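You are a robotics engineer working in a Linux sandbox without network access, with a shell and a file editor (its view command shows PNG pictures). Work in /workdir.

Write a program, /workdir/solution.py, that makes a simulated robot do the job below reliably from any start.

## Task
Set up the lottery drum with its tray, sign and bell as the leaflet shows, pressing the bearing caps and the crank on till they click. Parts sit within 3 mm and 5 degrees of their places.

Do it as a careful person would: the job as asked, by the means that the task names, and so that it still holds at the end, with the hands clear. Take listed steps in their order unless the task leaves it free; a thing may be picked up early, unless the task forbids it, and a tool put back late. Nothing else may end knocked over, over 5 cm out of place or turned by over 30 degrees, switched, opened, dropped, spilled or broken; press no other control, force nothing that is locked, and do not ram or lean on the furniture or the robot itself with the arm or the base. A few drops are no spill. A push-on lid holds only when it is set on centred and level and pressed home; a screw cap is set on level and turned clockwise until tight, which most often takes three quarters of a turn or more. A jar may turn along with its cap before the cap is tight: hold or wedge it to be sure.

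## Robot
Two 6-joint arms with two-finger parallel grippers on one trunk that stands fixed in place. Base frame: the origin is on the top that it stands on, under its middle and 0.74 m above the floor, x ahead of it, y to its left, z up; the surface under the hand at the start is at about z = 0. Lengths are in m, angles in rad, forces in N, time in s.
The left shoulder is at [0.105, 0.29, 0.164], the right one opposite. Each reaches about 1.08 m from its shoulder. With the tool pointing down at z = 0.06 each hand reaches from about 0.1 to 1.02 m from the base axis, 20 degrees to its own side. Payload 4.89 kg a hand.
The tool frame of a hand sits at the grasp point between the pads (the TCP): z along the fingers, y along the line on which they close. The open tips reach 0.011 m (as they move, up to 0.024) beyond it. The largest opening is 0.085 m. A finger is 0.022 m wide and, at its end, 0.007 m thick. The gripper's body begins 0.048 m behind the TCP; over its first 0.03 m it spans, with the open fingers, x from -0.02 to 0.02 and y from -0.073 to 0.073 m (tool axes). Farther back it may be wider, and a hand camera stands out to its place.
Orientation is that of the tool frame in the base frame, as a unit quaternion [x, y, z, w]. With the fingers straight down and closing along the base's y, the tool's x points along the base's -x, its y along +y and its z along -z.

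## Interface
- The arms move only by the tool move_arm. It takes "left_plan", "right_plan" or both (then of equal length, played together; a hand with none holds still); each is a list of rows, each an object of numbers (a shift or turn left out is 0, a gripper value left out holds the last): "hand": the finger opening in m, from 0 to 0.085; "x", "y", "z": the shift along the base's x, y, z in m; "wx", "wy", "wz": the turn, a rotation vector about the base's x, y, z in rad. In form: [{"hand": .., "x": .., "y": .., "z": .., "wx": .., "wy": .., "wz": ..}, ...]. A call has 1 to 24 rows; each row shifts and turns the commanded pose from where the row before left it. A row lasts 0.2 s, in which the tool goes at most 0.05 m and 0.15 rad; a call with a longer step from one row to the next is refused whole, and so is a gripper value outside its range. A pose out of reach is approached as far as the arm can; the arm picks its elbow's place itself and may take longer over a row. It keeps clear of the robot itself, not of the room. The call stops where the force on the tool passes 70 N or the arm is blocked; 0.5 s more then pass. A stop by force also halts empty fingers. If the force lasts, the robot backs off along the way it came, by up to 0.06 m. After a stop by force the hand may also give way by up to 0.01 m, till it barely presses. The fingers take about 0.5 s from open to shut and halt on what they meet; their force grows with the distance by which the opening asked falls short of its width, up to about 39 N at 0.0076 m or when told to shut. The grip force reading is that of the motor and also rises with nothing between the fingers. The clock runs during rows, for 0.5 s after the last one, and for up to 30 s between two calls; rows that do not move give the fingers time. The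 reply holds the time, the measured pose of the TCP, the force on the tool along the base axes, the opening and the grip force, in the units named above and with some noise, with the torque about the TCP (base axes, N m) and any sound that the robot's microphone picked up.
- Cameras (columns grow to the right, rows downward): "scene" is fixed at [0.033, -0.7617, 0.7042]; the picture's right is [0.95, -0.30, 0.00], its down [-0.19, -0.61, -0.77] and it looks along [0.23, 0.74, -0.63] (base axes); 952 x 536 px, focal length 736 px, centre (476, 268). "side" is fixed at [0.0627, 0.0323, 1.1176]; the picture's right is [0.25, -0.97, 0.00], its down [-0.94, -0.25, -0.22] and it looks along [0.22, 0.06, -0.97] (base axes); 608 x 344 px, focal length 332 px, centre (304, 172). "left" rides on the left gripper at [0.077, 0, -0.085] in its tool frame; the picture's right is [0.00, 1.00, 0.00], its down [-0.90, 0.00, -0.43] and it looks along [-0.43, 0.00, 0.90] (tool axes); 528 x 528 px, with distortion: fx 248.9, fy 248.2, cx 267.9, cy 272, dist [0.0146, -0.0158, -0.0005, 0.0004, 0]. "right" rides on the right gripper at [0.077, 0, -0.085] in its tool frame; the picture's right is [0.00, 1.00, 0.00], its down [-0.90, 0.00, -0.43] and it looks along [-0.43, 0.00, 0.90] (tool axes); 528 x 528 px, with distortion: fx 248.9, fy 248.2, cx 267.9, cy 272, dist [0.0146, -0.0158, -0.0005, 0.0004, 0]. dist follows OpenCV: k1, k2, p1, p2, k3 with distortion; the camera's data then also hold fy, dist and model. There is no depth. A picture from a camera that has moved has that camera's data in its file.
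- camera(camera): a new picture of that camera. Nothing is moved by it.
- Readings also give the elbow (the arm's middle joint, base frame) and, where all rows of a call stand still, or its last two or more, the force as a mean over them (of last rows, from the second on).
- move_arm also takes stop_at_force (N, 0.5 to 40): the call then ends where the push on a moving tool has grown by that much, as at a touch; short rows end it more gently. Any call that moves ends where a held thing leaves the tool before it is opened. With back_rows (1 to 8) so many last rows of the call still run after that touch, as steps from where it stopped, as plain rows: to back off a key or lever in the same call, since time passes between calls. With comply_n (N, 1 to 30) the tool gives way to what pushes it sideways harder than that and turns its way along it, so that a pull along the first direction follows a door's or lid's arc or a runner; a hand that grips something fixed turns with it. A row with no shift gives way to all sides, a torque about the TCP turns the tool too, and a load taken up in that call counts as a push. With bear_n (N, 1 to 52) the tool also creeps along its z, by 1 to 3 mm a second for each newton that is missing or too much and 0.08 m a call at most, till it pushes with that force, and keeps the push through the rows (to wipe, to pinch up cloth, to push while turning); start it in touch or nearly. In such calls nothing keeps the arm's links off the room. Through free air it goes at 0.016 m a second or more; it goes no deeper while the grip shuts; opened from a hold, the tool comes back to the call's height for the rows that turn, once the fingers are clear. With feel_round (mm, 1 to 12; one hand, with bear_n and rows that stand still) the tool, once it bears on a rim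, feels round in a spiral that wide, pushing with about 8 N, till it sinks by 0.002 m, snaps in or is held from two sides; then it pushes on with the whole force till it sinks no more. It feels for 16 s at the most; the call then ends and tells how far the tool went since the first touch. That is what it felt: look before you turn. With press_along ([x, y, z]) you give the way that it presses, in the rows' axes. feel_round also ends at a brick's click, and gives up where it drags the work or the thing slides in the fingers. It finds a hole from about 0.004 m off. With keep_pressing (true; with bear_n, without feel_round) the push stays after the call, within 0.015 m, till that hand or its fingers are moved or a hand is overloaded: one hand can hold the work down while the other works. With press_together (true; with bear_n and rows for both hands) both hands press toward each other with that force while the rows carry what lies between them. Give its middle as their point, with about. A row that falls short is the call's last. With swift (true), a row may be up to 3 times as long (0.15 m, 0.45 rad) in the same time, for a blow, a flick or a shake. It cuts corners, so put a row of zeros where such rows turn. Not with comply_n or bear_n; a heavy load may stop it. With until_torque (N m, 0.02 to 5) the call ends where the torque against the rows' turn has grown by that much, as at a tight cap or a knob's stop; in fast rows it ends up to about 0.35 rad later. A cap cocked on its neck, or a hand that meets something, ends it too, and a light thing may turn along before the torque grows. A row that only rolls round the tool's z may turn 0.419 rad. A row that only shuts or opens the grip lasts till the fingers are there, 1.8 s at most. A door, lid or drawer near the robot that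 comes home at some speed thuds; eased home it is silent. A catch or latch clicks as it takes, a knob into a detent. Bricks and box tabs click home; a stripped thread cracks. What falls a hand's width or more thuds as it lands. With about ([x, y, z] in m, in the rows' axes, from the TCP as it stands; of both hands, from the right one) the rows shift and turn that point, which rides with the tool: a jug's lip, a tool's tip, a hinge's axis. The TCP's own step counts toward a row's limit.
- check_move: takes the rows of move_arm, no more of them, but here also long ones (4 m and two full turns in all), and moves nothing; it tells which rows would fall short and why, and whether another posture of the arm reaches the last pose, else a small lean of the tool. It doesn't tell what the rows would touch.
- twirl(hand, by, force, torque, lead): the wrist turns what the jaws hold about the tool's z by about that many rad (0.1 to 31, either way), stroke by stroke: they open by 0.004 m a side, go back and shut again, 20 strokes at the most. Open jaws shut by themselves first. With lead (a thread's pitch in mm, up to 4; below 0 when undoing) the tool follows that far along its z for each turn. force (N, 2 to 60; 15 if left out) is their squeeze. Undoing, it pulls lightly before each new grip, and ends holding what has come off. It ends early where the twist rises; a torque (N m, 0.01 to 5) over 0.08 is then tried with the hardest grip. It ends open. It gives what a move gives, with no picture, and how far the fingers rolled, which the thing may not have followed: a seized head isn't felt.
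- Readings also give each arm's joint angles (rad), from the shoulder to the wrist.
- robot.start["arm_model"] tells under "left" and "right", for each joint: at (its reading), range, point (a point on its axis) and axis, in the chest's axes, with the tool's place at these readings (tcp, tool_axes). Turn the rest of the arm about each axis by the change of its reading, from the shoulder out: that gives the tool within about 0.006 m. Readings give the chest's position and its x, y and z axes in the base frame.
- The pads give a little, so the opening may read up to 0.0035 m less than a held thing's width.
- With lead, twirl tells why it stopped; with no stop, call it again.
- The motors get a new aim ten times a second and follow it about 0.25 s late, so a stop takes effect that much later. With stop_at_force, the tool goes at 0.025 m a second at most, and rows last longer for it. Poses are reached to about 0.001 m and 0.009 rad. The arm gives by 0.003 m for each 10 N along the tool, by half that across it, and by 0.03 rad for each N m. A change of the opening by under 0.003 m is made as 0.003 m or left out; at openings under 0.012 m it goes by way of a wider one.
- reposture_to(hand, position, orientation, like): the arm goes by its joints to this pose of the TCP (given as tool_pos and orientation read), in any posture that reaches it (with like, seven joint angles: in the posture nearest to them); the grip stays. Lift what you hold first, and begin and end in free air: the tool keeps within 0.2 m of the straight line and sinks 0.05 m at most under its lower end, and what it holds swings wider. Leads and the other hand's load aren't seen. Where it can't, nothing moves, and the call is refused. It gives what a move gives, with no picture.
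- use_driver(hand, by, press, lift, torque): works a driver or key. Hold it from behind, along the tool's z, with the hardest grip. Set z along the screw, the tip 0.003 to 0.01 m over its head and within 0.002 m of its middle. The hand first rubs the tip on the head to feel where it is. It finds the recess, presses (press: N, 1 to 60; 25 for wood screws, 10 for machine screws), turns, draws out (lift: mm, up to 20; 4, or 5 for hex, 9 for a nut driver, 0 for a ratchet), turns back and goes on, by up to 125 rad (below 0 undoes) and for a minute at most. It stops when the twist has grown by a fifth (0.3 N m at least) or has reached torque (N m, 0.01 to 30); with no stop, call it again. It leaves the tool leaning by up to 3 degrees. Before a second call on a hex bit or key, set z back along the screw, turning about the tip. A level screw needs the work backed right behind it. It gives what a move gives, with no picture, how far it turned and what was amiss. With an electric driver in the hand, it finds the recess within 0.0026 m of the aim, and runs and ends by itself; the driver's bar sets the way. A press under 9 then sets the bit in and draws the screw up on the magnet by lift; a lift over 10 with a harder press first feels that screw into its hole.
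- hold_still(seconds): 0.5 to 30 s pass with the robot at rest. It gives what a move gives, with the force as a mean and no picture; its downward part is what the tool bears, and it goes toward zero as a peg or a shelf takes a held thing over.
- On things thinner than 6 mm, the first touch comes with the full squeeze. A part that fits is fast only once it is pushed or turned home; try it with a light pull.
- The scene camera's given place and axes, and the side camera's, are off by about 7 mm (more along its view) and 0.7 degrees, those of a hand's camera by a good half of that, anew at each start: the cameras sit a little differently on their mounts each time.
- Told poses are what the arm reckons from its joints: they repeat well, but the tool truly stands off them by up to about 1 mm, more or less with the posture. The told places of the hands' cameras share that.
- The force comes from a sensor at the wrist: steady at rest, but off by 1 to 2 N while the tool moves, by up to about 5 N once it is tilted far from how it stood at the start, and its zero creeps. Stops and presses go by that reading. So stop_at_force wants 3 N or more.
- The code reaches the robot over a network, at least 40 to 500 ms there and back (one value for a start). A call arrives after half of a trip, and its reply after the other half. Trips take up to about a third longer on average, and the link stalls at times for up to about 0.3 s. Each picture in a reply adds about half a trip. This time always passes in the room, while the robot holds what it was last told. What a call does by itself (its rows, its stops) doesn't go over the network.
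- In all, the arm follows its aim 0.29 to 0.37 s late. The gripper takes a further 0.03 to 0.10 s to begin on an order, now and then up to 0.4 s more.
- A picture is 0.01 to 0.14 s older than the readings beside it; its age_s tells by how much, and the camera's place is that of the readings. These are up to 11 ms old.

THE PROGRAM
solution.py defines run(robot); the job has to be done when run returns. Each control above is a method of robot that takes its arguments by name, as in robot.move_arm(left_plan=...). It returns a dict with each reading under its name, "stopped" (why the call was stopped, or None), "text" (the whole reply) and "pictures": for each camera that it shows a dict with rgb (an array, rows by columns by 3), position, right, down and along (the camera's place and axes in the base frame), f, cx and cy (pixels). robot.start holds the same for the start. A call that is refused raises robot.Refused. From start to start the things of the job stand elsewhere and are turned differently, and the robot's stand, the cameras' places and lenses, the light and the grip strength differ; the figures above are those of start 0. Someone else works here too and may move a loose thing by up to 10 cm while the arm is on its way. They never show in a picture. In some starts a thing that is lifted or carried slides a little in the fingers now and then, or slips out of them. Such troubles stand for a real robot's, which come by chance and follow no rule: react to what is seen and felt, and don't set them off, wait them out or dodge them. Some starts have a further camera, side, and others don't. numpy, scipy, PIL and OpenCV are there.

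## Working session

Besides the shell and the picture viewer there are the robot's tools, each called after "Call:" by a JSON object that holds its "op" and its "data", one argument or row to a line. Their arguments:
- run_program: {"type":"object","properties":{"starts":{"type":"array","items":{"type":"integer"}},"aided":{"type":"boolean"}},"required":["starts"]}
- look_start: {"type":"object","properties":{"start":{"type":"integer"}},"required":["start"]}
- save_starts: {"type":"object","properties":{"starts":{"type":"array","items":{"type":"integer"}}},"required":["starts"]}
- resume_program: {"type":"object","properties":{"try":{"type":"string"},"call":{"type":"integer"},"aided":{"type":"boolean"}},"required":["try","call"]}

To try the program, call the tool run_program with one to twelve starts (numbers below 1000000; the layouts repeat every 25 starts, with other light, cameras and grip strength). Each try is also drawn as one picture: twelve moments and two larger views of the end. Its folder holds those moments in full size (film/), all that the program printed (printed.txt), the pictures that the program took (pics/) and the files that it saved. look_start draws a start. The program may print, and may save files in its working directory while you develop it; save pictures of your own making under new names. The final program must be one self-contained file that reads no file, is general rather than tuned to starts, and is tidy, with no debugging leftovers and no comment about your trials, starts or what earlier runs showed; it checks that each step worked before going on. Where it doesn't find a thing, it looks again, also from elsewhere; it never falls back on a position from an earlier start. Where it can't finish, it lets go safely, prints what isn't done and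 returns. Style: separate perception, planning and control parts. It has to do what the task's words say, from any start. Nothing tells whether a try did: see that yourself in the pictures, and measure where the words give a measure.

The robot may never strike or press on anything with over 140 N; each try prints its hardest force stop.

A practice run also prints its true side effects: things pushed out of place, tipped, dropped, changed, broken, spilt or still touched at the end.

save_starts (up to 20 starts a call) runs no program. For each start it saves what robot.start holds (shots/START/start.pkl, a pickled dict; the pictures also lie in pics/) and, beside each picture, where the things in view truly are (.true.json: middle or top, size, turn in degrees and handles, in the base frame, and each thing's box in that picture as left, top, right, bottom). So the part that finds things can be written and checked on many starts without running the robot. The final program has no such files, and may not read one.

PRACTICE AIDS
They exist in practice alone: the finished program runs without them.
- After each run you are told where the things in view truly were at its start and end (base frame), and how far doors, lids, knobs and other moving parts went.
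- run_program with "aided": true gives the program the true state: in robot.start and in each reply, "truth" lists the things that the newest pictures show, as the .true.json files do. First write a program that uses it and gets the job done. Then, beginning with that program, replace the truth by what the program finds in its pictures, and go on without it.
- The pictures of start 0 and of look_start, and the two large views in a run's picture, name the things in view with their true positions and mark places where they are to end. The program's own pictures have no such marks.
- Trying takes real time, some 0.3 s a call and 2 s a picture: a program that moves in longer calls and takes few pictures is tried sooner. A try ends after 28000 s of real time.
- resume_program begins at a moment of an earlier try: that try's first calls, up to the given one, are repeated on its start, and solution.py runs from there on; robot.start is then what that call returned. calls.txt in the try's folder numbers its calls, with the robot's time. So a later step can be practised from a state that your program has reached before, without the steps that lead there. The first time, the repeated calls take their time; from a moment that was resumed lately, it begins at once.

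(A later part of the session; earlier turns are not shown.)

View /workdir/runs/042_start176/film.png

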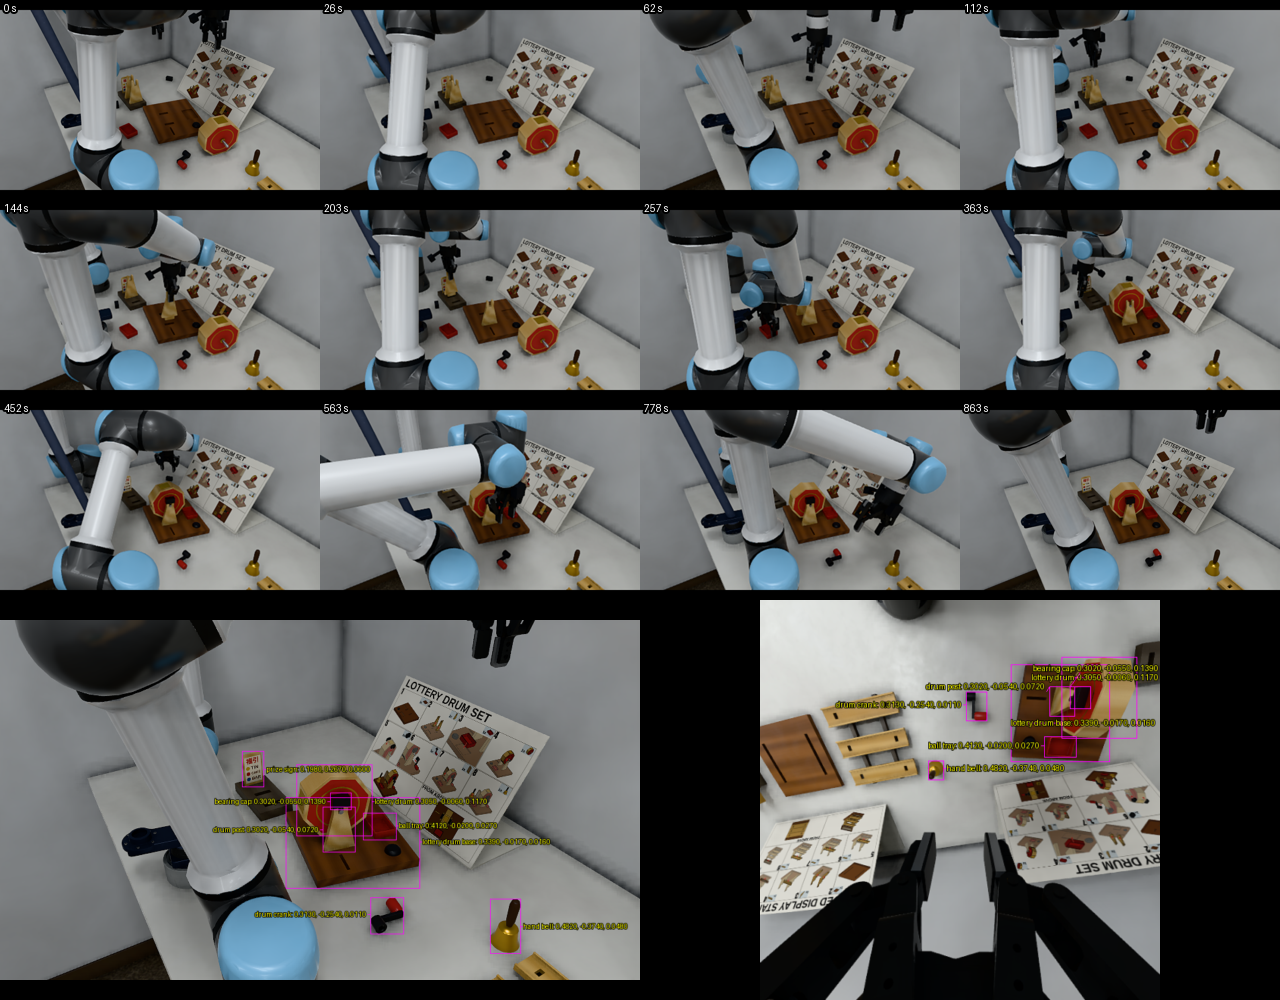

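```bash
cd /workdir && ls runs/042_start176 && tail -40 runs/042_start176/calls.txt | cut -c1-220; cat tmp/pics.py
```

```text
calls.txt
film
film.png
pics
printed.txt
solution.py
365 766.2 s move_arm
366 766.5 s camera
367 778.1 s check_move
368 780.8 s move_arm
369 781.1 s camera
370 781.9 s check_move
371 785.0 s move_arm
372 785.4 s camera
373 787.2 s check_move
374 791.1 s move_arm
375 791.5 s camera
376 797.6 s move_arm
377 799.4 s move_arm
378 799.7 s camera
379 801.7 s move_arm
380 804.5 s move_arm
381 805.8 s move_arm
382 807.1 s move_arm
383 808.5 s move_arm
384 808.8 s camera
385 810.6 s move_arm
386 812.0 s move_arm
387 813.9 s move_arm
388 816.0 s check_move
389 821.6 s move_arm
390 824.3 s move_arm
391 828.8 s move_arm
392 833.3 s move_arm
393 833.8 s check_move
394 838.5 s move_arm
395 838.8 s camera
396 845.2 s move_arm
397 849.1 s move_arm
398 849.5 s camera
399 852.0 s move_arm
400 854.9 s move_arm
401 856.4 s move_arm
402 858.6 s move_arm
403 859.0 s check_move
404 862.9 s move_arm
import sys,glob,os,cv2,numpy as np
def table(r,s):
    d='/workdir/runs/%03d_start%d'%(r,s); calls=[int(l.split()[0]) for l in open(d+'/calls.txt') if l.split()[3]=='camera']
    fs=sorted((f for f in glob.glob(d+'/pics/*.png') if not os.path.basename(f).startswith('000')),key=lambda f:int(os.path.basename(f).split('_')[0]))
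    assert len(fs)==len(calls),(len(fs),len(calls)); return dict(zip(calls,fs))
if __name__=='__main__':
    tiles=[]; crop=os.environ.get('CROP')
    for a in sys.argv[1:]:
        r,s,*ns=map(int,a.split(':')); T=table(r,s)
        for n in ns:
            k=min(T,key=lambda k:abs(k-n)); im=cv2.imread(T[k])
            if crop: im=im[210:470,138:398]; im=(255*(im/255)**0.6).astype(np.uint8)
            im=cv2.resize(im,(440,440),interpolation=cv2.INTER_AREA); cv2.putText(im,'%d %d %s'%(s,k,os.path.basename(T[k])),(5,20),0,0.6,(0,0,255),2); tiles.append(im)
    tiles+=[tiles[0]*0]*(-len(tiles)%4)
    cv2.imwrite('/workdir/tmp/o.png',np.vstack([np.hstack(tiles[i:i+4]) for i in range(0,len(tiles),4)]))
```

```bash
cd /workdir && cat src/e_planning.py | sed -n 1,330p
```

```text
# =============================================================================
# Planning
# =============================================================================

FAR = 0.04            # clearances are not measured beyond this
TRAVEL_MARGIN = 0.02  # kept on the way from one place to another
WORK_MARGIN = 1.2 * MM
ARM_PADDING = 0.008
SHOULDER_ROOM = 0.09
TABLE_MIDDLE = 0.36 * X
JOINT_LEVERS = np.array([0.6, 0.6, 0.45, 0.3, 0.3, 0.1])


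class Space:
    """What one arm has to stay clear of: table, walls, things, itself and, if its joints are given, the other arm."""

    def __init__(self, hand, walls=(), bodies=(), other_joints=None, other_opening=WIDEST, other_load=None,
                 pans=(-np.pi, np.pi), shunned=(), mishaps=()):
        self.hand, self.pans, self.shunned, self.mishaps = hand, pans, shunned, mishaps
        self.planes = np.array([(0, 0, 1, 0)] + list(walls), float)
        tools, balls = forward(OTHER[hand], np.zeros(6) if other_joints is None else other_joints)
        counted = LINK_OF_BALL <= (1 if other_joints is None else len(LINKS))
        self.other_balls, self.other_radii = balls[0, counted], (BALL_RADII + BALL_MARGINS)[counted]
        bodies = list(bodies)
        if other_joints is not None:
            bodies.append((gripper(other_opening), tools[0]))
        if other_load is not None:
            bodies.append((other_load[0], tools[0] @ other_load[1]))
        self.bodies = [(shape, inverse(pose)) for shape, pose in bodies]

    def clearance(self, joints, opening, load=None, table=True):
        """The least room around arm, gripper and load, for each row of joint angles."""
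        joints = np.atleast_2d(joints)
        tools, balls = forward(self.hand, joints)
        probes = gripper(opening).probes
        if load is not None:
            probes = np.vstack([probes, place(load[1], load[0].probes)])
        points = np.einsum("nij,mj->nmi", tools[:, :3, :3], probes) + tools[:, None, :3, 3]
        middle = probes.mean(axis=0)
        middles, spread = tools[:, :3, :3] @ middle + tools[:, :3, 3], np.linalg.norm(probes - middle, axis=1).max()
        moving = np.flatnonzero(LINK_OF_BALL >= 3)[2:]
        links, radii = balls[:, moving], BALL_RADII[moving] + ARM_PADDING
        wide = radii + np.clip(BALL_MARGINS[moving] - ARM_PADDING / 2, 0, 0.02)

        room = np.where((joints[:, 0] > self.pans[0]) & (joints[:, 0] < self.pans[1]), FAR, -FAR)
        for posture in self.shunned:
            room[np.abs(joints - posture) @ JOINT_LEVERS < 0.05] = -FAR
        for plane in self.planes[0 if table else 1:]:
            room = np.min([room, (points @ plane[:3] + plane[3]).min(axis=1),
                           (links @ plane[:3] + plane[3] - radii).min(axis=1)], axis=0)
        for shape, into in self.bodies:
            rows = np.flatnonzero(shape.within(place(into, middles), spread + FAR))
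            local = place(into, points[rows])
            near = shape.within(local, FAR)
            np.minimum.at(room, rows[near.nonzero()[0]], shape.distance(local[near]))
            local = place(into, links)
            near = shape.within(local, wide.max() + FAR)
            np.minimum.at(room, near.nonzero()[0], shape.distance(local[near]) - wide[near.nonzero()[1]])

        own = np.isin(LINK_OF_BALL, (0, 1, 2, 3, 5))
        others = np.broadcast_to(self.other_balls, (len(tools),) + self.other_balls.shape)
        centres = np.concatenate([others, balls[:, own]], axis=1)
        sizes = np.r_[self.other_radii, (BALL_RADII + BALL_MARGINS)[own]]
        rows, picks = np.nonzero(np.linalg.norm(centres - middles[:, None], axis=2) < sizes + spread + FAR)
        np.minimum.at(room, rows,
                      np.linalg.norm(points[rows] - centres[rows, picks, None], axis=2).min(axis=1) - sizes[picks])
        apart = np.linalg.norm(links[:, :, None] - self.other_balls, axis=3) - radii[:, None] - self.other_radii
        wrist, trunk = LINK_OF_BALL >= 6, LINK_OF_BALL <= 3
        folded = (np.linalg.norm(balls[:, wrist, None] - balls[:, None, trunk], axis=3)
                  - BALL_RADII[wrist, None] - BALL_RADII[trunk])
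        return np.min([room, apart.min(axis=(1, 2)), folded.min(axis=(1, 2))], axis=0)

    def room_along(self, poses, opening, load=None):
        """The least clearance over some poses of the tool; negative where one is out of reach."""
        path = reach_all(self.hand, poses)
        return -1.0 if path is None else self.clearance(path, opening, load).min()


def free_pans(hand, pan, bodies):
    """How far an arm can pan each way from an angle before its low shoulder comes too near one of some things."""
    pans = pan + np.arange(-150, 151) * 0.02
    shoulders = forward(hand, pans[:, None] * np.eye(6)[0])[1][:, LINK_OF_BALL == 2][:, -1]
    points = np.vstack([place(pose, shape.probes) for shape, pose in bodies])
    points = points[np.linalg.norm(points - shoulders.mean(axis=0), axis=1) < UPPER_ARM_SIDE + 1.2 * SHOULDER_ROOM]
    room = np.linalg.norm(shoulders[:, None] - points, axis=2).min(axis=1, initial=1.0)
    barred = pans[room < min(SHOULDER_ROOM, room[150] - 0.5 * MM)]
    return barred[barred < pan].max(initial=-np.pi), barred[barred > pan].min(initial=np.pi)


def cramps(hand, pan, bodies):
    """Whether some things keep an arm from the pans that it needs for working all round the base."""
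    low, high = free_pans(hand, pan, bodies)
    return low > 0.0 or high < 1.2


def between(start, end, step=0.01):
    """Evenly spaced poses on the straight way from one pose to another, both included."""
    way, spin = end[:3, 3] - start[:3, 3], rotation_between(start, end)
    count = max(1, int(np.ceil(max(np.linalg.norm(way), 0.15 * np.linalg.norm(spin)) / step - 1e-6)))
    return [shift(*way * share) @ turn(spin * share, start[:3, 3]) @ start for share in np.linspace(0, 1, count + 1)]


def reach_all(hand, poses):
    """Joint angles for a run of poses, or None unless the arm can go through them without a flip."""
    path = [joints_for(hand, pose) for pose in poses]
    if any(joints is None for joints in path) or np.abs(np.diff(path, axis=0)).max(initial=0) > 1.0:
        return None


def sweep(start, end):
    return np.linspace(start, end, 2 + int(np.abs(end - start) @ JOINT_LEVERS / 0.025))


def _rise(space, joints, opening, load, lowest):
    """The free way up from a posture, if need be first back from under something: joints, heights and clearances."""
    pose, ways = forward(space.hand, joints)[0][0], []
    for back in (0, 4, 8):
        poses = [backed_off(pose, 0.01 * step) for step in range(back + 1)]
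        poses += [shift(z=up) @ poses[-1] for up in np.arange(0.01, 0.46 - poses[-1][2, 3], 0.01)]
        path = [joints]
        for reached in (joints_for(space.hand, pose) for pose in poses[1:]):
            if reached is None or np.abs(reached - path[-1]).max() > 0.5:
                break
            path.append(reached)
        room = space.clearance(path, opening, load)
        free = np.logical_and.accumulate(room >= min(room[0] - 1.5 * MM, 4 * MM))
        end = 1 + np.flatnonzero(free & (room >= min(room[free].max() - MM, TRAVEL_MARGIN)))[-1]
        ways.append((np.array(path[:end]), np.array(poses)[:end, 2, 3], room[:end]))
        if room[end - 1] >= TRAVEL_MARGIN or poses[end - 1][2, 3] >= lowest:
            break
    return max(ways, key=lambda way: way[2][-1])


def _detour(free_part, start, goal):
    """Grows a tree of free moves from each end until they meet.  Gives the corners of the way, or None."""
    random, trees = np.random.default_rng(0), ([[start]], [[goal]])
    for turn_number in range(240):
        target = start + random.uniform() * (goal - start) + random.normal(size=6) * (0.4, 0.3, 0.4, 0.4, 0.3, 0.9)
        target, ends = np.clip(target, JOINT_LOW + 0.15, JOINT_HIGH - 0.15), []
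        for tree in trees[::1 if turn_number % 2 else -1]:
            branch = min(tree, key=lambda way: np.abs(way[-1] - target) @ JOINT_LEVERS)
            reached = free_part(branch[-1], target)
            tree.append(branch + [reached])
            ends.append(reached)
            target = reached
        if np.array_equal(*ends):
            way, corners = trees[0][-1] + trees[1][-1][-2::-1], [0]
            while corners[-1] < len(way) - 1:
                corners.append(next(k for k in range(len(way) - 1, corners[-1], -1) if k == corners[-1] + 1
                                    or np.array_equal(free_part(way[corners[-1]], way[k]), way[k])))
            return [way[k] for k in corners]
    return None


def plan_route(space, start, goal, opening, load=None, lowest=0.0):
    """A free way in joint angles: up, across and down.  Gives the tool's poses and their clearances, or None."""
    if space.clearance(goal, opening, load) < -MM:
        return None
    rises = [_rise(space, joints, opening, load, lowest) for joints in (start, goal)]
    lowest = max(lowest, min(heights[0] for _, heights, _ in rises))
    for extra, search in ((0, False), (0.03, False), (0.07, False), (0.12, False), (0.2, False), (0.06, True)):
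        tops = [min(np.searchsorted(heights, lowest + extra - 5 * MM), len(heights) - 1) for _, heights, _ in rises]
        up, down = (path[:top + 1] for (path, _, _), top in zip(rises, tops))
        floor = min(lowest, *(heights[top] for (_, heights, _), top in zip(rises, tops))) - 0.025
        margin = TRAVEL_MARGIN
        if search:
            margin = min(0.6 * margin, *(room[top] - 1.5 * MM for (_, _, room), top in zip(rises, tops)))

        def free_part(a, b):
            way = sweep(a, b)
            free = (space.clearance(way, opening, load) >= margin) & (forward(space.hand, way)[0][:, 2, 3] >= floor)
            return b if free.all() else way[max(np.argmin(free) - 2, 0)]

        corners = [up[-1], down[-1]]
        if free_part(*corners) is not corners[1]:
            corners = _detour(free_part, *corners) if search else None
        if corners is not None:
            path = np.vstack([up[:-1]] + [sweep(a, b)[:-1] for a, b in zip(corners, corners[1:])] + [down[::-1]])
            return forward(space.hand, path)[0], space.clearance(path, opening, load)
    return None


@functools.lru_cache(maxsize=4)
def parks(space):
    """Free joint angles, high over the table, where an arm can wait."""
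    pans = np.unique(np.clip((-1.2, -0.85, -0.45, 0.0, 0.45, 0.95, 1.35), space.pans[0] + 0.03, space.pans[1] - 0.03))
    options = np.array([(pan, lift, bend, lift + bend, np.pi / 2, 0.0)
                        for lift, bend in ((-0.25, 1.4), (0.0, 1.05), (0.0, 0.65)) for pan in pans])
    return options[space.clearance(options, WIDEST) > TRAVEL_MARGIN]


def plan_park(hand, options, work, opening, other_opening=WIDEST, load=None):
    """Of the other arm's options, the first that leaves this hand's work most room; and that room."""
    best = None, -1.0
    for option in options:
        space = Space(hand, other_joints=option, other_opening=other_opening)
        room = space.clearance(work, opening, load, table=False).min()
        if room > best[1] + 3 * MM:
            best = option, room
        if room >= FAR:
            break
    return best


def room_left(spaces, hand, work, opening):
    """How much room the other arm can leave a hand in some postures."""
    return plan_park(hand, parks(spaces[OTHER[hand]]), work, opening)[1]


def rank_poses(space, poses, costs, now, opening, load=None, margin=0.6 * TRAVEL_MARGIN):
    """The free ones of some poses of the tool, each with its cost, which counts the way there and the lack of room."""
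    options = [(joints, pose, cost) for pose, cost in zip(poses, costs)
               for joints in [joints_for(space.hand, pose)] if joints is not None]
    rooms = space.clearance([option[0] for option in options], opening, load) if options else []
    return [(cost + 0.15 * np.abs(joints - now).max() + 2 * (1 - room / FAR) + 0.3 * strain(joints), pose)
            for (joints, pose, cost), room in zip(options, rooms) if room > margin]


def looks_at(point, height, bodies, earlier=(), side=None):
    """Poses of the tool at a height whose camera takes in a point, and their costs.

    Upright ones cost least; those cost more that have something in the way, that repeat an earlier eye's direction,
    or whose eye does not lie on a given side.
    """
    poses, costs = [], []
    tilts = np.array([(0, 0, 0), (0, 20, 0), (0, -20, 0), (25, 0, 0), (-25, 0, 0), (0, 40, 0), (0, -40, 0)]) * DEG
    for bearing, tilt, aside in itertools.product(np.arange(12) * 30 * DEG, tilts, (0.0, 0.07)):
        pose = shift(*point) @ turn(bearing * Z) @ turn(tilt) @ DOWN @ shift(x=-aside)
        pose = backed_off(pose, (pose[2, 3] - height) / pose[2, 2])
        eye = place(pose, CAMERA[:3, 3])
        alike = max([unit(eye - point) @ unit(other - point) for other in earlier], default=0.0)
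        askew = 0.0 if side is None else 1 - unit(eye - point) @ side
        poses.append(pose)
        costs.append(0.8 * np.linalg.norm(tilt) + 12 * max(alike - 0.86, 0) + 5 * askew)
    sights = np.linspace(point, [place(pose, CAMERA[:3, 3]) for pose in poses], 16)[2:]
    blocked = room_among(sights.reshape(-1, 3), bodies).reshape(14, -1).min(axis=0)
    return poses, np.array(costs) + 2 * np.clip(1 - blocked / 0.015, 0, 1.5)


Grasp = namedtuple("Grasp", "tool width cost")
Carry = namedtuple("Carry", "hand grasp opening target cost")
STEEP, STEEPEST = 56 * DEG, 80 * DEG  # how far a hand may lean to fit a part, and to right one
RELEASE_GAP, STAND_OFF, LIFT = 0.011, 0.06, 0.021


def _bite(shape, tool, width):
    """The area, in square millimetres, over which each pad of a hand lies on a shape; a sliver counts for none."""
    pad = grid_of(Area(shift(z=fingertip(width) - 0.01) @ turn(90 * DEG * X), (10.5 * MM, 9.5 * MM)), MM).reshape(-1, 3)
    depths = [-shape.distance(place(tool, pad + side * (width / 2 - 2 * MM) * Y)) for side in (-1, 1)]
    return min(np.sum(depth > 0) * (depth.max() > 1.5 * MM) for depth in depths)


def grasps_of(shape, grips):
    """All the tool's poses in a part's own frame that some grips allow."""
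    grasps = []
    for grip in grips:
        across = Z if abs(grip.axis[2]) < 0.5 else X
        for roll, closing in itertools.product(np.arange(24) * 15 * DEG, (grip.axis, -grip.axis)):
            along = turn(roll * grip.axis)[:3, :3] @ across
            for rank, depth in enumerate(grip.depths):
                origin = np.array(grip.point) * MM + (depth * MM - fingertip(grip.width * MM)) * along
                tool = frame(np.c_[np.cross(closing, along), closing, along], origin)
                bite, fingers = _bite(shape, tool, grip.width * MM), gripper((grip.width + 4) * MM)
                if bite > 15 and shape.distance(place(tool, fingers.probes)).min() > 0:
                    cost = grip.cost + 0.25 * min(rank, 2) + 1.5 * max(1 - bite / 60, 0)
                    grasps.append(Grasp(tool, grip.width * MM, cost))
    return grasps


def backed_off(tool, distance):
    return tool @ shift(z=-distance)


def strain(joints):
    """A cost that grows as joints come near their limits."""
    spare = np.minimum(joints - JOINT_LOW, JOINT_HIGH - joints)
    return np.maximum(1 - spare / 0.25, 0).sum()


def grasp_room(space, shape, pose, grasp, opening, taking=False):
    """The clearance of a hand that takes a part from a pose, or that lowers it there and lets go."""
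    tool, lifted = pose @ grasp.tool, shift(z=LIFT) @ pose @ grasp.tool
    if shape.distance(place(grasp.tool, gripper(opening).probes)).min() < 2.5 * MM:
        return -1.0
    room = space.room_along([backed_off(tool, back) for back in (0, 0.02, 0.04, STAND_OFF)], opening)
    if room < WORK_MARGIN:
        return room
    above = space.room_along([shift(z=up) @ tool for up in (0, 0.015, 0.04, 0.07, 0.1)], grasp.width)
    if taking and above < WORK_MARGIN:
        way = [backed_off(lifted, back) for back in (0, 0.02, 0.05, 0.08)]
        above = space.room_along(way + [shift(z=0.05) @ way[-1]], grasp.width, (shape, inverse(grasp.tool)))
    return min(room, above)


def work_of(hand, *tools):
    """The joint angles at, behind and over some poses of the tool, which the other arm has to leave free."""
    steps = ((0, 0), (0, 0.06), (STAND_OFF, 0), (STAND_OFF, 0.08), (0, 0.13), (0, 0.2))
    poses = [shift(z=up) @ backed_off(tool, back) for tool in tools for back, up in steps]
    return np.array([joints for joints in (joints_for(hand, pose) for pose in poses) if joints is not None])


def release_opening(grasp):
    return min(grasp.width + RELEASE_GAP, WIDEST)


def _effort(space, tool, steepest):
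    """What it costs a hand to work at a pose; more where that has gone wrong before, infinite where it cannot."""
    joints = joints_for(space.hand, tool) if slant(tool) < steepest else None
    if joints is None:
        return np.inf
    gaps = [gap(tool, other) for other in space.mishaps]
    repeats = sum(0.2 + 0.3 * (angle < 20 * DEG) for distance, angle in gaps if distance < 0.025)
    return slant(tool) + max(slant(tool) - STEEP, 0) + 0.3 * strain(joints) + repeats


def _swing(shape, pose, grasp):
    """A cost for how hard a part's weight, which goes with its size, tries to turn it between the pads."""
    lever = np.cross(shape.centroid - grasp.tool[:3, 3], pose[2, :3]) @ grasp.tool[:3, 1]
    return (np.prod(shape.high - shape.low) * lever / 5.5e-5) ** 2


def anyhow(hand, target, tool):
    """No condition on the hand and pose with which a part comes to a target."""
    return True


def plan_carry(spaces, shape, grasps, pose, targets, leads_on=anyhow, steepest=STEEP):
    """The best hand, grasp and target for taking a part from its pose to one of the targets, or None."""
```

```bash
cd /workdir && cat src/e_planning.py | sed -n 330,560p
```

```text
    """The best hand, grasp and target for taking a part from its pose to one of the targets, or None."""
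    options = []
    for grasp, hand in itertools.product(grasps, spaces):
        pick = pose @ grasp.tool
        aside = abs(pick[1, 3] - ARM_FOOT[1] * MIRROR[hand][1])
        cost = grasp.cost + _effort(spaces[hand], pick, steepest) + 0.6 * aside
        for target in targets if np.isfinite(cost) else []:
            total = cost + _effort(spaces[hand], target @ grasp.tool, steepest)
            if np.isfinite(total):
                total += 0.05 * gap(pose, target)[1] + max(_swing(shape, pose, grasp), _swing(shape, target, grasp))
                options += [Carry(hand, grasp, min(grasp.width + spare, WIDEST), target, total + extra)
                            for spare, extra in ((0.02, 0), (RELEASE_GAP, 0.3))]
    known, best = {}, None

    def room_at(where, option, opening):
        key = (option.hand, id(where), id(option.grasp), opening)
        if key not in known:
            known[key] = grasp_room(spaces[option.hand], shape, where, option.grasp, opening, where is pose)
        return known[key]

    for option in sorted(options, key=lambda option: option.cost):
        if best is not None and option.cost > best.cost - 0.15:
            break
        hand, tools = option.hand, (pose @ option.grasp.tool, option.target @ option.grasp.tool)
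        room = room_at(pose, option, option.opening)
        if room > WORK_MARGIN:
            room = min(room, room_at(option.target, option, release_opening(option.grasp)))
        cost = option.cost + 1.2 * max(1 - room / (6 * MM), 0)
        if room > WORK_MARGIN and (best is None or cost < best.cost):
            room = min(room_left(spaces, hand, work_of(hand, tool), option.opening) for tool in tools)
            cost += 1.0 - room / FAR
            if room > 5 * MM and (best is None or cost < best.cost) and leads_on(hand, option.target, tools[1]):
                best = option._replace(cost=cost)
    return best


def plan_put(space, load, targets, leads_on=anyhow):
    """The best of some targets for a part that is already in the hand, or None."""
    grasp, options = load.grasp._replace(tool=inverse(load.pose)), []
    for target in targets:
        cost = _effort(space, target @ grasp.tool, STEEPEST)
        room = grasp_room(space, load.shape, target, grasp, release_opening(grasp)) if np.isfinite(cost) else -1.0
        if room > -MM:
            options.append((cost + 1.2 * max(1 - room / (6 * MM), 0) + 0.3 * gap(target, load.target)[1], target))
    return next((target for _, target in sorted(options, key=first)
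                 if leads_on(space.hand, target, target @ grasp.tool)), None)


def free_stops(kind, points, bodies):
    """For each of the few roomiest of some points on the table: the poses in which a part can be set down there."""
    room = room_among(points + 0.01 * Z, bodies)
    worth = np.minimum(room, 0.11) - 0.15 * np.linalg.norm(points - TABLE_MIDDLE, axis=1)
    worth[room < kind.shape.radius + 0.02] -= 0.1
    worth[room < kind.shape.radius / 2 + 0.025] = -np.inf
    worth[np.linalg.norm(np.abs(points) - np.abs(ARM_FOOT), axis=1) < UPPER_ARM_SIDE + 0.07] -= 0.1
    for _ in range(4):
        if np.isfinite(worth.max()):
            spot = points[worth.argmax()]
            worth[np.linalg.norm(points - spot, axis=1) < 0.12] = -np.inf
            poses = [shift(*spot) @ rest for rest in headings(kind.rests, [SAME], 45 * DEG)]
            yield [pose for pose in poses if room_among(place(pose, kind.shape.probes), bodies).min() > 0.015]


def usable(spaces, shape, grasps, poses, leads_on=anyhow, steepest=STEEP):
    """Those of some grasps with which a hand can hold a part at one of some poses."""
    return [grasp for grasp in grasps if any(
        grasp_room(space, shape, pose, grasp, release_opening(grasp), True) > WORK_MARGIN
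        and leads_on(hand, pose, pose @ grasp.tool)
        for pose in poses if slant(pose @ grasp.tool) < steepest for hand, space in spaces.items())]


def plan_relay(spaces, kind, fitting, pose, targets, stops, leads_on):
    """A carry to one of some groups of stops, or None.

    From there the part can be taken on to a target with one of the fitting grasps, or else be righted;
    failing both, it at least comes to lie elsewhere.
    """
    def uprightness(stop):
        return round(max(stop[2, :3] @ target[2, :3] for target in targets), 1)

    def going_on(grasps, goals, *terms):
        known = {}

        def goes_on(hand, stop, tool):
            if id(stop) not in known and len(known) < 40:
                known[id(stop)] = plan_carry(spaces, kind.shape, grasps, stop, goals, *terms)
            return known.get(id(stop)) is not None

        return goes_on

    def carry_to(groups, condition):
        return next(filter(None, (plan_carry(spaces, kind.shape, taking, pose, group, condition, STEEPEST)
                                  for group in groups)), None)

    every = grasps_of(kind.shape, [*kind.grips, *kind.spares])
    taking = usable(spaces, kind.shape, every, [pose], anyhow, STEEPEST)
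    stops = [list(group) for here in stops
             for _, group in itertools.groupby(sorted(here, key=uprightness), uprightness)]
    stops.sort(key=lambda group: -uprightness(group[0]))
    if not taking or not stops:
        return None
    return (carry_to([group for group in stops if uprightness(group[0]) > -0.9], going_on(fitting, targets, leads_on))
            or carry_to([group for group in stops if abs(uprightness(group[0])) < 0.9],
                        going_on(usable(spaces, kind.shape, every, stops[0], anyhow, STEEPEST),
                                 stops[0], anyhow, STEEPEST))
            or carry_to([group for group in stops if gap(group[0], pose)[0] > 0.08], anyhow))


Shove = namedtuple("Shove", "hand tool way pushing")
LONGEST_PUSH = 0.07


def _ways_out(points, bodies):
    """The best few level ways along which a part, given by points on it, can slide into the open; with their costs."""
    def gaps(way):
        return np.array([room_among(points + way, [body]).min() for body in bodies])

    least, ways = np.minimum(gaps(0), 0) - 2 * MM, []
    for direction in [turn(angle * Z)[:3, 0] for angle in np.arange(24) * 15 * DEG]:
        options = []
        for way in np.arange(0.01, 0.24, 0.01)[:, None] * direction:
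            if np.any(gaps(way) < least):
                break
            rooms = [np.minimum(room_among(points + way + up * Z, bodies), 0.04 + up / 2) for up in (0, 0.04, 0.1)]
            far = np.linalg.norm(points.mean(axis=0) + way - TABLE_MIDDLE)
            options.append((4 * far + 3 * np.linalg.norm(way) - 25 * (np.mean(rooms) + np.min(rooms)), way))
        ways += sorted(options[2:], key=first)[:1] + options[3:4]
    return sorted(ways, key=first)[:8]


def _touches(shape, pose, side):
    """Poses of the shut hand with its fingertips on a part or, for a level side, just beside it; with their costs."""
    facing, middle = side @ pose[:3, :3], place(pose, shape.centroid)
    slopes = np.arccos(np.clip(shape.skin_normals @ facing, -1, 1))
    picks = np.flatnonzero((slopes < 45 * DEG) & ~shape.hides(shape.skin + MM * facing, facing))
    picks = picks[np.argsort(slopes[picks])]
    picks = picks[np.unique(np.round((place(pose, shape.skin[picks]) - middle) / 0.018), axis=0, return_index=True)[1]]
    points = place(pose, shape.skin[picks])
    costs = 25 * np.linalg.norm(np.cross(points - middle, side), axis=1) + 2 * slopes[picks]
    if side is not Z:
        points[:, 2] = np.maximum(points[:, 2] - 6 * MM, place(pose, shape.corners)[:, 2].min() + 3 * MM)
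    tilts = np.array([(0, 0, 0), (0, 25, 0), (0, -25, 0), (20, 0, 0), (-20, 0, 0), (0, 45, 0)]) * DEG
    for bearing, tilt in itertools.product(np.arange(12) * 30 * DEG, tilts):
        tool = turn(bearing * Z) @ turn(tilt) @ DOWN
        corners = place(tool, gripper(0).corners)
        tip = corners[corners[:, 2] < corners[:, 2].min() + MM].mean(axis=0)
        if side is not Z:
            tip -= side * (((tip - corners[corners[:, 2] < tip[2] + 0.012]) @ side).max() + 3 * MM)
        yield from zip(costs, [shift(*point - tip) @ tool for point in points])


def plan_shove(spaces, shape, pose, bodies, earlier):
    """A way for a shut hand to draw or push a part into the open, best unlike some earlier ones; or None."""
    def repeats(way, pushing):
        return sum(0.5 + 0.7 * (unit(way) @ unit(shove.way) > 0.9) for shove in earlier if shove.pushing == pushing)

    ways = _ways_out(place(pose, shape.probes), bodies)
    families = [(False, Z, [(extra + repeats(way, False), way) for extra, way in ways])] * bool(ways)
    for extra, way in ways:
        way = way * min(LONGEST_PUSH / np.linalg.norm(way), 1)
        families.append((True, -unit(way), [(extra + repeats(way, True), way)]))
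    touches = [(cost + _effort(spaces[hand], tool, STEEP), hand, tool, pushing, sorted(choice, key=first))
               for pushing, side, choice in families for cost, tool in _touches(shape, pose, side) for hand in spaces]
    best = np.inf, None
    for cost, hand, tool, pushing, choice in sorted(touches, key=lambda touch: touch[0] + touch[-1][0][0]):
        if cost + choice[0][0] >= best[0] - 0.2:
            break
        if (shape.distance(place(inverse(pose) @ tool, gripper(0).probes)).min() < (MM if pushing else -3 * MM)
                or spaces[hand].room_along(between(tool, shift(z=0.1) @ tool, 0.035), 0) < 2 * MM):
            continue
        for extra, way in choice:
            poses = between(tool, shift(*way) @ tool, 0.02)
            if cost + extra < best[0] and spaces[hand].room_along(poses, 0) > 2 * MM:
                tight = 2 * max(1 - room_left(spaces, hand, reach_all(hand, poses), 0) / TRAVEL_MARGIN, 0)
                best = min(best, (cost + extra + tight, Shove(hand, tool, way, pushing)), key=first)
    return best[1]


def cap_presses(seat, outward):
    """Poses of the shut hand with its fingertips on a cap, on the side away from the drum, and their costs."""
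    tip = seat @ turn(-90 * DEG * Z) @ shift(5 * MM * outward, 0, CAP.high[2] + MM)
    options = [(tip @ turn(roll * X) @ turn(2 * DEG * outward * Y) @ DOWN @ shift(z=-fingertip(0)) @ flip,
                4 * abs(roll))
               for roll in np.array([0, 10, -10, 20, -20]) * DEG for flip in (SAME, HALF_TURN)]
    return zip(*options)


BACKING_GAP = 0.012


def backings(space, base):
    """Free poses of the shut hand with the edge of its fingertips just behind the axle's short end, best first."""
    end, options = base @ shift(DRUM.low[0] - MM, AXLE_Y * MM, AXLE_Z * MM), []
    for tilt, roll, flip in itertools.product((30, 42), (0, 20, -20, 40, -40, 55, -55), (SAME, HALF_TURN)):
        pose = end @ turn(roll * DEG * X) @ turn(-tilt * DEG * Y) @ DOWN @ shift(0.0112, 0, -fingertip(0)) @ flip
        aside = shift(*-BACKING_GAP * base[:3, 0]) @ pose
        way_up = between(aside, shift(z=0.12) @ aside, 0.03)
        if space.room_along([pose], 0) > 0 and space.room_along(way_up, 0) > 6 * MM:
            options.append((_effort(space, pose, np.pi), pose))
    return [pose for _, pose in sorted(options, key=first)]


def plan_backing(space, options, base, target, tool):
    """The other hand's pose behind the axle that leaves this hand room to bring the crank and slide it on, or None."""
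    start, load = shift(*(STEPS["crank"].entry + 0.008) * base[:3, 0]) @ tool, (CRANK, inverse(tool) @ target)
    way, opening = between(start, shift(z=0.2) @ start, 0.03), KINDS["crank"].grips[0].width * MM + RELEASE_GAP
    if space.room_along(way, opening, load) < 4 * MM:
        return None
    postures = [joints_for(OTHER[space.hand], pose) for pose in options]
    best, room = plan_park(space.hand, postures, reach_all(space.hand, [tool] + way), opening, 0, load)
    return next((pose for pose, joints in zip(options, postures) if joints is best and room > TRAVEL_MARGIN), None)


Stroke = namedtuple("Stroke", "hand poses angle")
DRUM_GRIP = Grip((0, 0, 0), X, 54, (-45,), 0)


def plan_stroke(spaces, axle, angle):
    """A hand's poses for turning the mounted drum by an angle, or by as much of it as can be done; or None."""
    opening = DRUM_GRIP.width * MM + RELEASE_GAP
    uprights = [grasp.tool for grasp in grasps_of(DRUM, [DRUM_GRIP]) if slant(grasp.tool) < DEG]
    for part in (angle, angle / 2, angle / 3):
        for middle, upright, hand in itertools.product(np.array([0, 12, -12, 24, -24]) * DEG, uprights, spaces):
            poses = [axle @ turn((middle + part * share) * X) @ upright for share in np.linspace(-0.5, 0.5, 17)]
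            ends = [backed_off(poses[0], STAND_OFF), backed_off(poses[-1], STAND_OFF)]
            way = [shift(z=0.05) @ ends[0], ends[0], *poses, ends[1], shift(z=0.05) @ ends[1]]
            if (max(map(slant, poses)) < STEEP and spaces[hand].room_along(way, opening) > 4 * MM
                    and room_left(spaces, hand, reach_all(hand, way), opening) > TRAVEL_MARGIN):
                return Stroke(hand, poses, part)
    return None
```

```bash
cd /workdir && cat tmp/t52.py; ls exp; cat exp/tocaps.py; cat tmp/par.sh; ls -t tmp/*.py | head -50 | tr '\n' ' '
```

```text
exec(open('/workdir/tmp/dry.py').read())
np.set_printoptions(precision=2,suppress=True,linewidth=200)
ATTEMPTS=2
_pr=plan_route
def plan_route(space,a,b,w,load=None,lowest=0):
    r=_pr(space,a,b,w,load,lowest)
    if r is None and 'park' in [f.name for f in traceback.extract_stack()]: LOGS.append('np')
    elif r is None:
        print('NO ROUTE',space.hand,LOGS[-1:],'pans',np.array(space.pans),'w',round(w,3),'load',load and load.name,[f.name for f in traceback.extract_stack()[-6:-1]])
        for q in(a,b):
            p,h,room=_rise(space,q,w,load,lowest); print('   ',q,forward(space.hand,q)[0][0][:3,3],why(space,q,w,load),'rise to %.2f'%h[-1],why(space,p[-1],w,load))
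        print('    other',JOB.arms.joints(OTHER[space.hand]),JOB.arms.pose(OTHER[space.hand])[:3,3])
        G[0]+=1
        if G[0]>8: raise SystemExit
    return r
_cd=Pilot.come_down
def cd(s,hand,goal):
    try: _cd(s,hand,goal)
    except Trouble:
        q=reach_all(hand,between(s.arms.aim[hand],goal)); print('NO WAY DOWN',hand,s.arms.aim[hand][:3,3],goal[:3,3],q is not None and why(s.space(hand),q,s.arms.opening(hand),s.loads[hand])); raise
Pilot.come_down=cd
_f=Job.lay_ready
def fe(s,name,targets,lo):
    try: return _f(s,name,targets,lo)
    except Trouble as e:
        if 'no hand can take' in str(e):
            print('PICK',name,s.scene.poses[name][:3,3]); explain(s,name,s.scene.poses[name],3); print('SEAT',targets[0][:3,3]); explain(s,name,targets[0],3); raise SystemExit
        raise
Job.lay_ready=fe
G=[0]
for n in map(int,sys.argv[1:]):
    G[0]=0; print('==',n)
    try: dry(n)
    except SystemExit: pass
d1.py
dropdata.py
drops.py
e1.py
e30.py
grips.py
lib.py
r1.py
r165.py
r165b.py
r2.py
r3.py
scan.py
tocaps.py
trace.py
_ds=Job.do_step
def do_step(s,name):
    if name=='crank': raise RuntimeError('enough')
    return _ds(s,name)
Job.do_step=do_step
wrap_method(Fitter,'pick',False,lambda s,r,name,c: say('  grasp',six(c.grasp.tool),'held',six(s.pilot.loads[c.hand].pose)))
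#!/bin/bash
# usage: par.sh script n...
s=$1; shift
printf '%s\n' "$@" | OMP_NUM_THREADS=1 xargs -P 2 -I{} sh -c "timeout 280 python $s {} > /workdir/tmp/par_{}.txt 2>&1 || echo {} TIMEOUT >> /workdir/tmp/par_{}.txt"
for n in "$@"; do cat /workdir/tmp/par_$n.txt; rm /workdir/tmp/par_$n.txt; done
tmp/e1.py tmp/t106.py tmp/t105.py tmp/t104.py tmp/t103.py tmp/t102.py tmp/t101.py tmp/t100.py tmp/pics.py tmp/ends.py tmp/lint.py tmp/t99.py tmp/t98.py tmp/t97.py tmp/t96.py tmp/t95.py tmp/t94.py tmp/t90.py tmp/t93.py tmp/t92.py tmp/dry.py tmp/t91.py tmp/phys.py tmp/t124.py tmp/t123.py tmp/t122.py tmp/t121.py tmp/t120.py tmp/t110.py tmp/pdev.py tmp/reflow.py tmp/e8.py tmp/e7.py tmp/e6.py tmp/e5.py tmp/e4.py tmp/e3.py tmp/e2.py tmp/rep.py tmp/finds.py tmp/t82.py tmp/t81.py tmp/t80.py tmp/t79.py tmp/t78.py tmp/t77.py tmp/ck.py tmp/t76.py tmp/t52.py tmp/t75.py 
```

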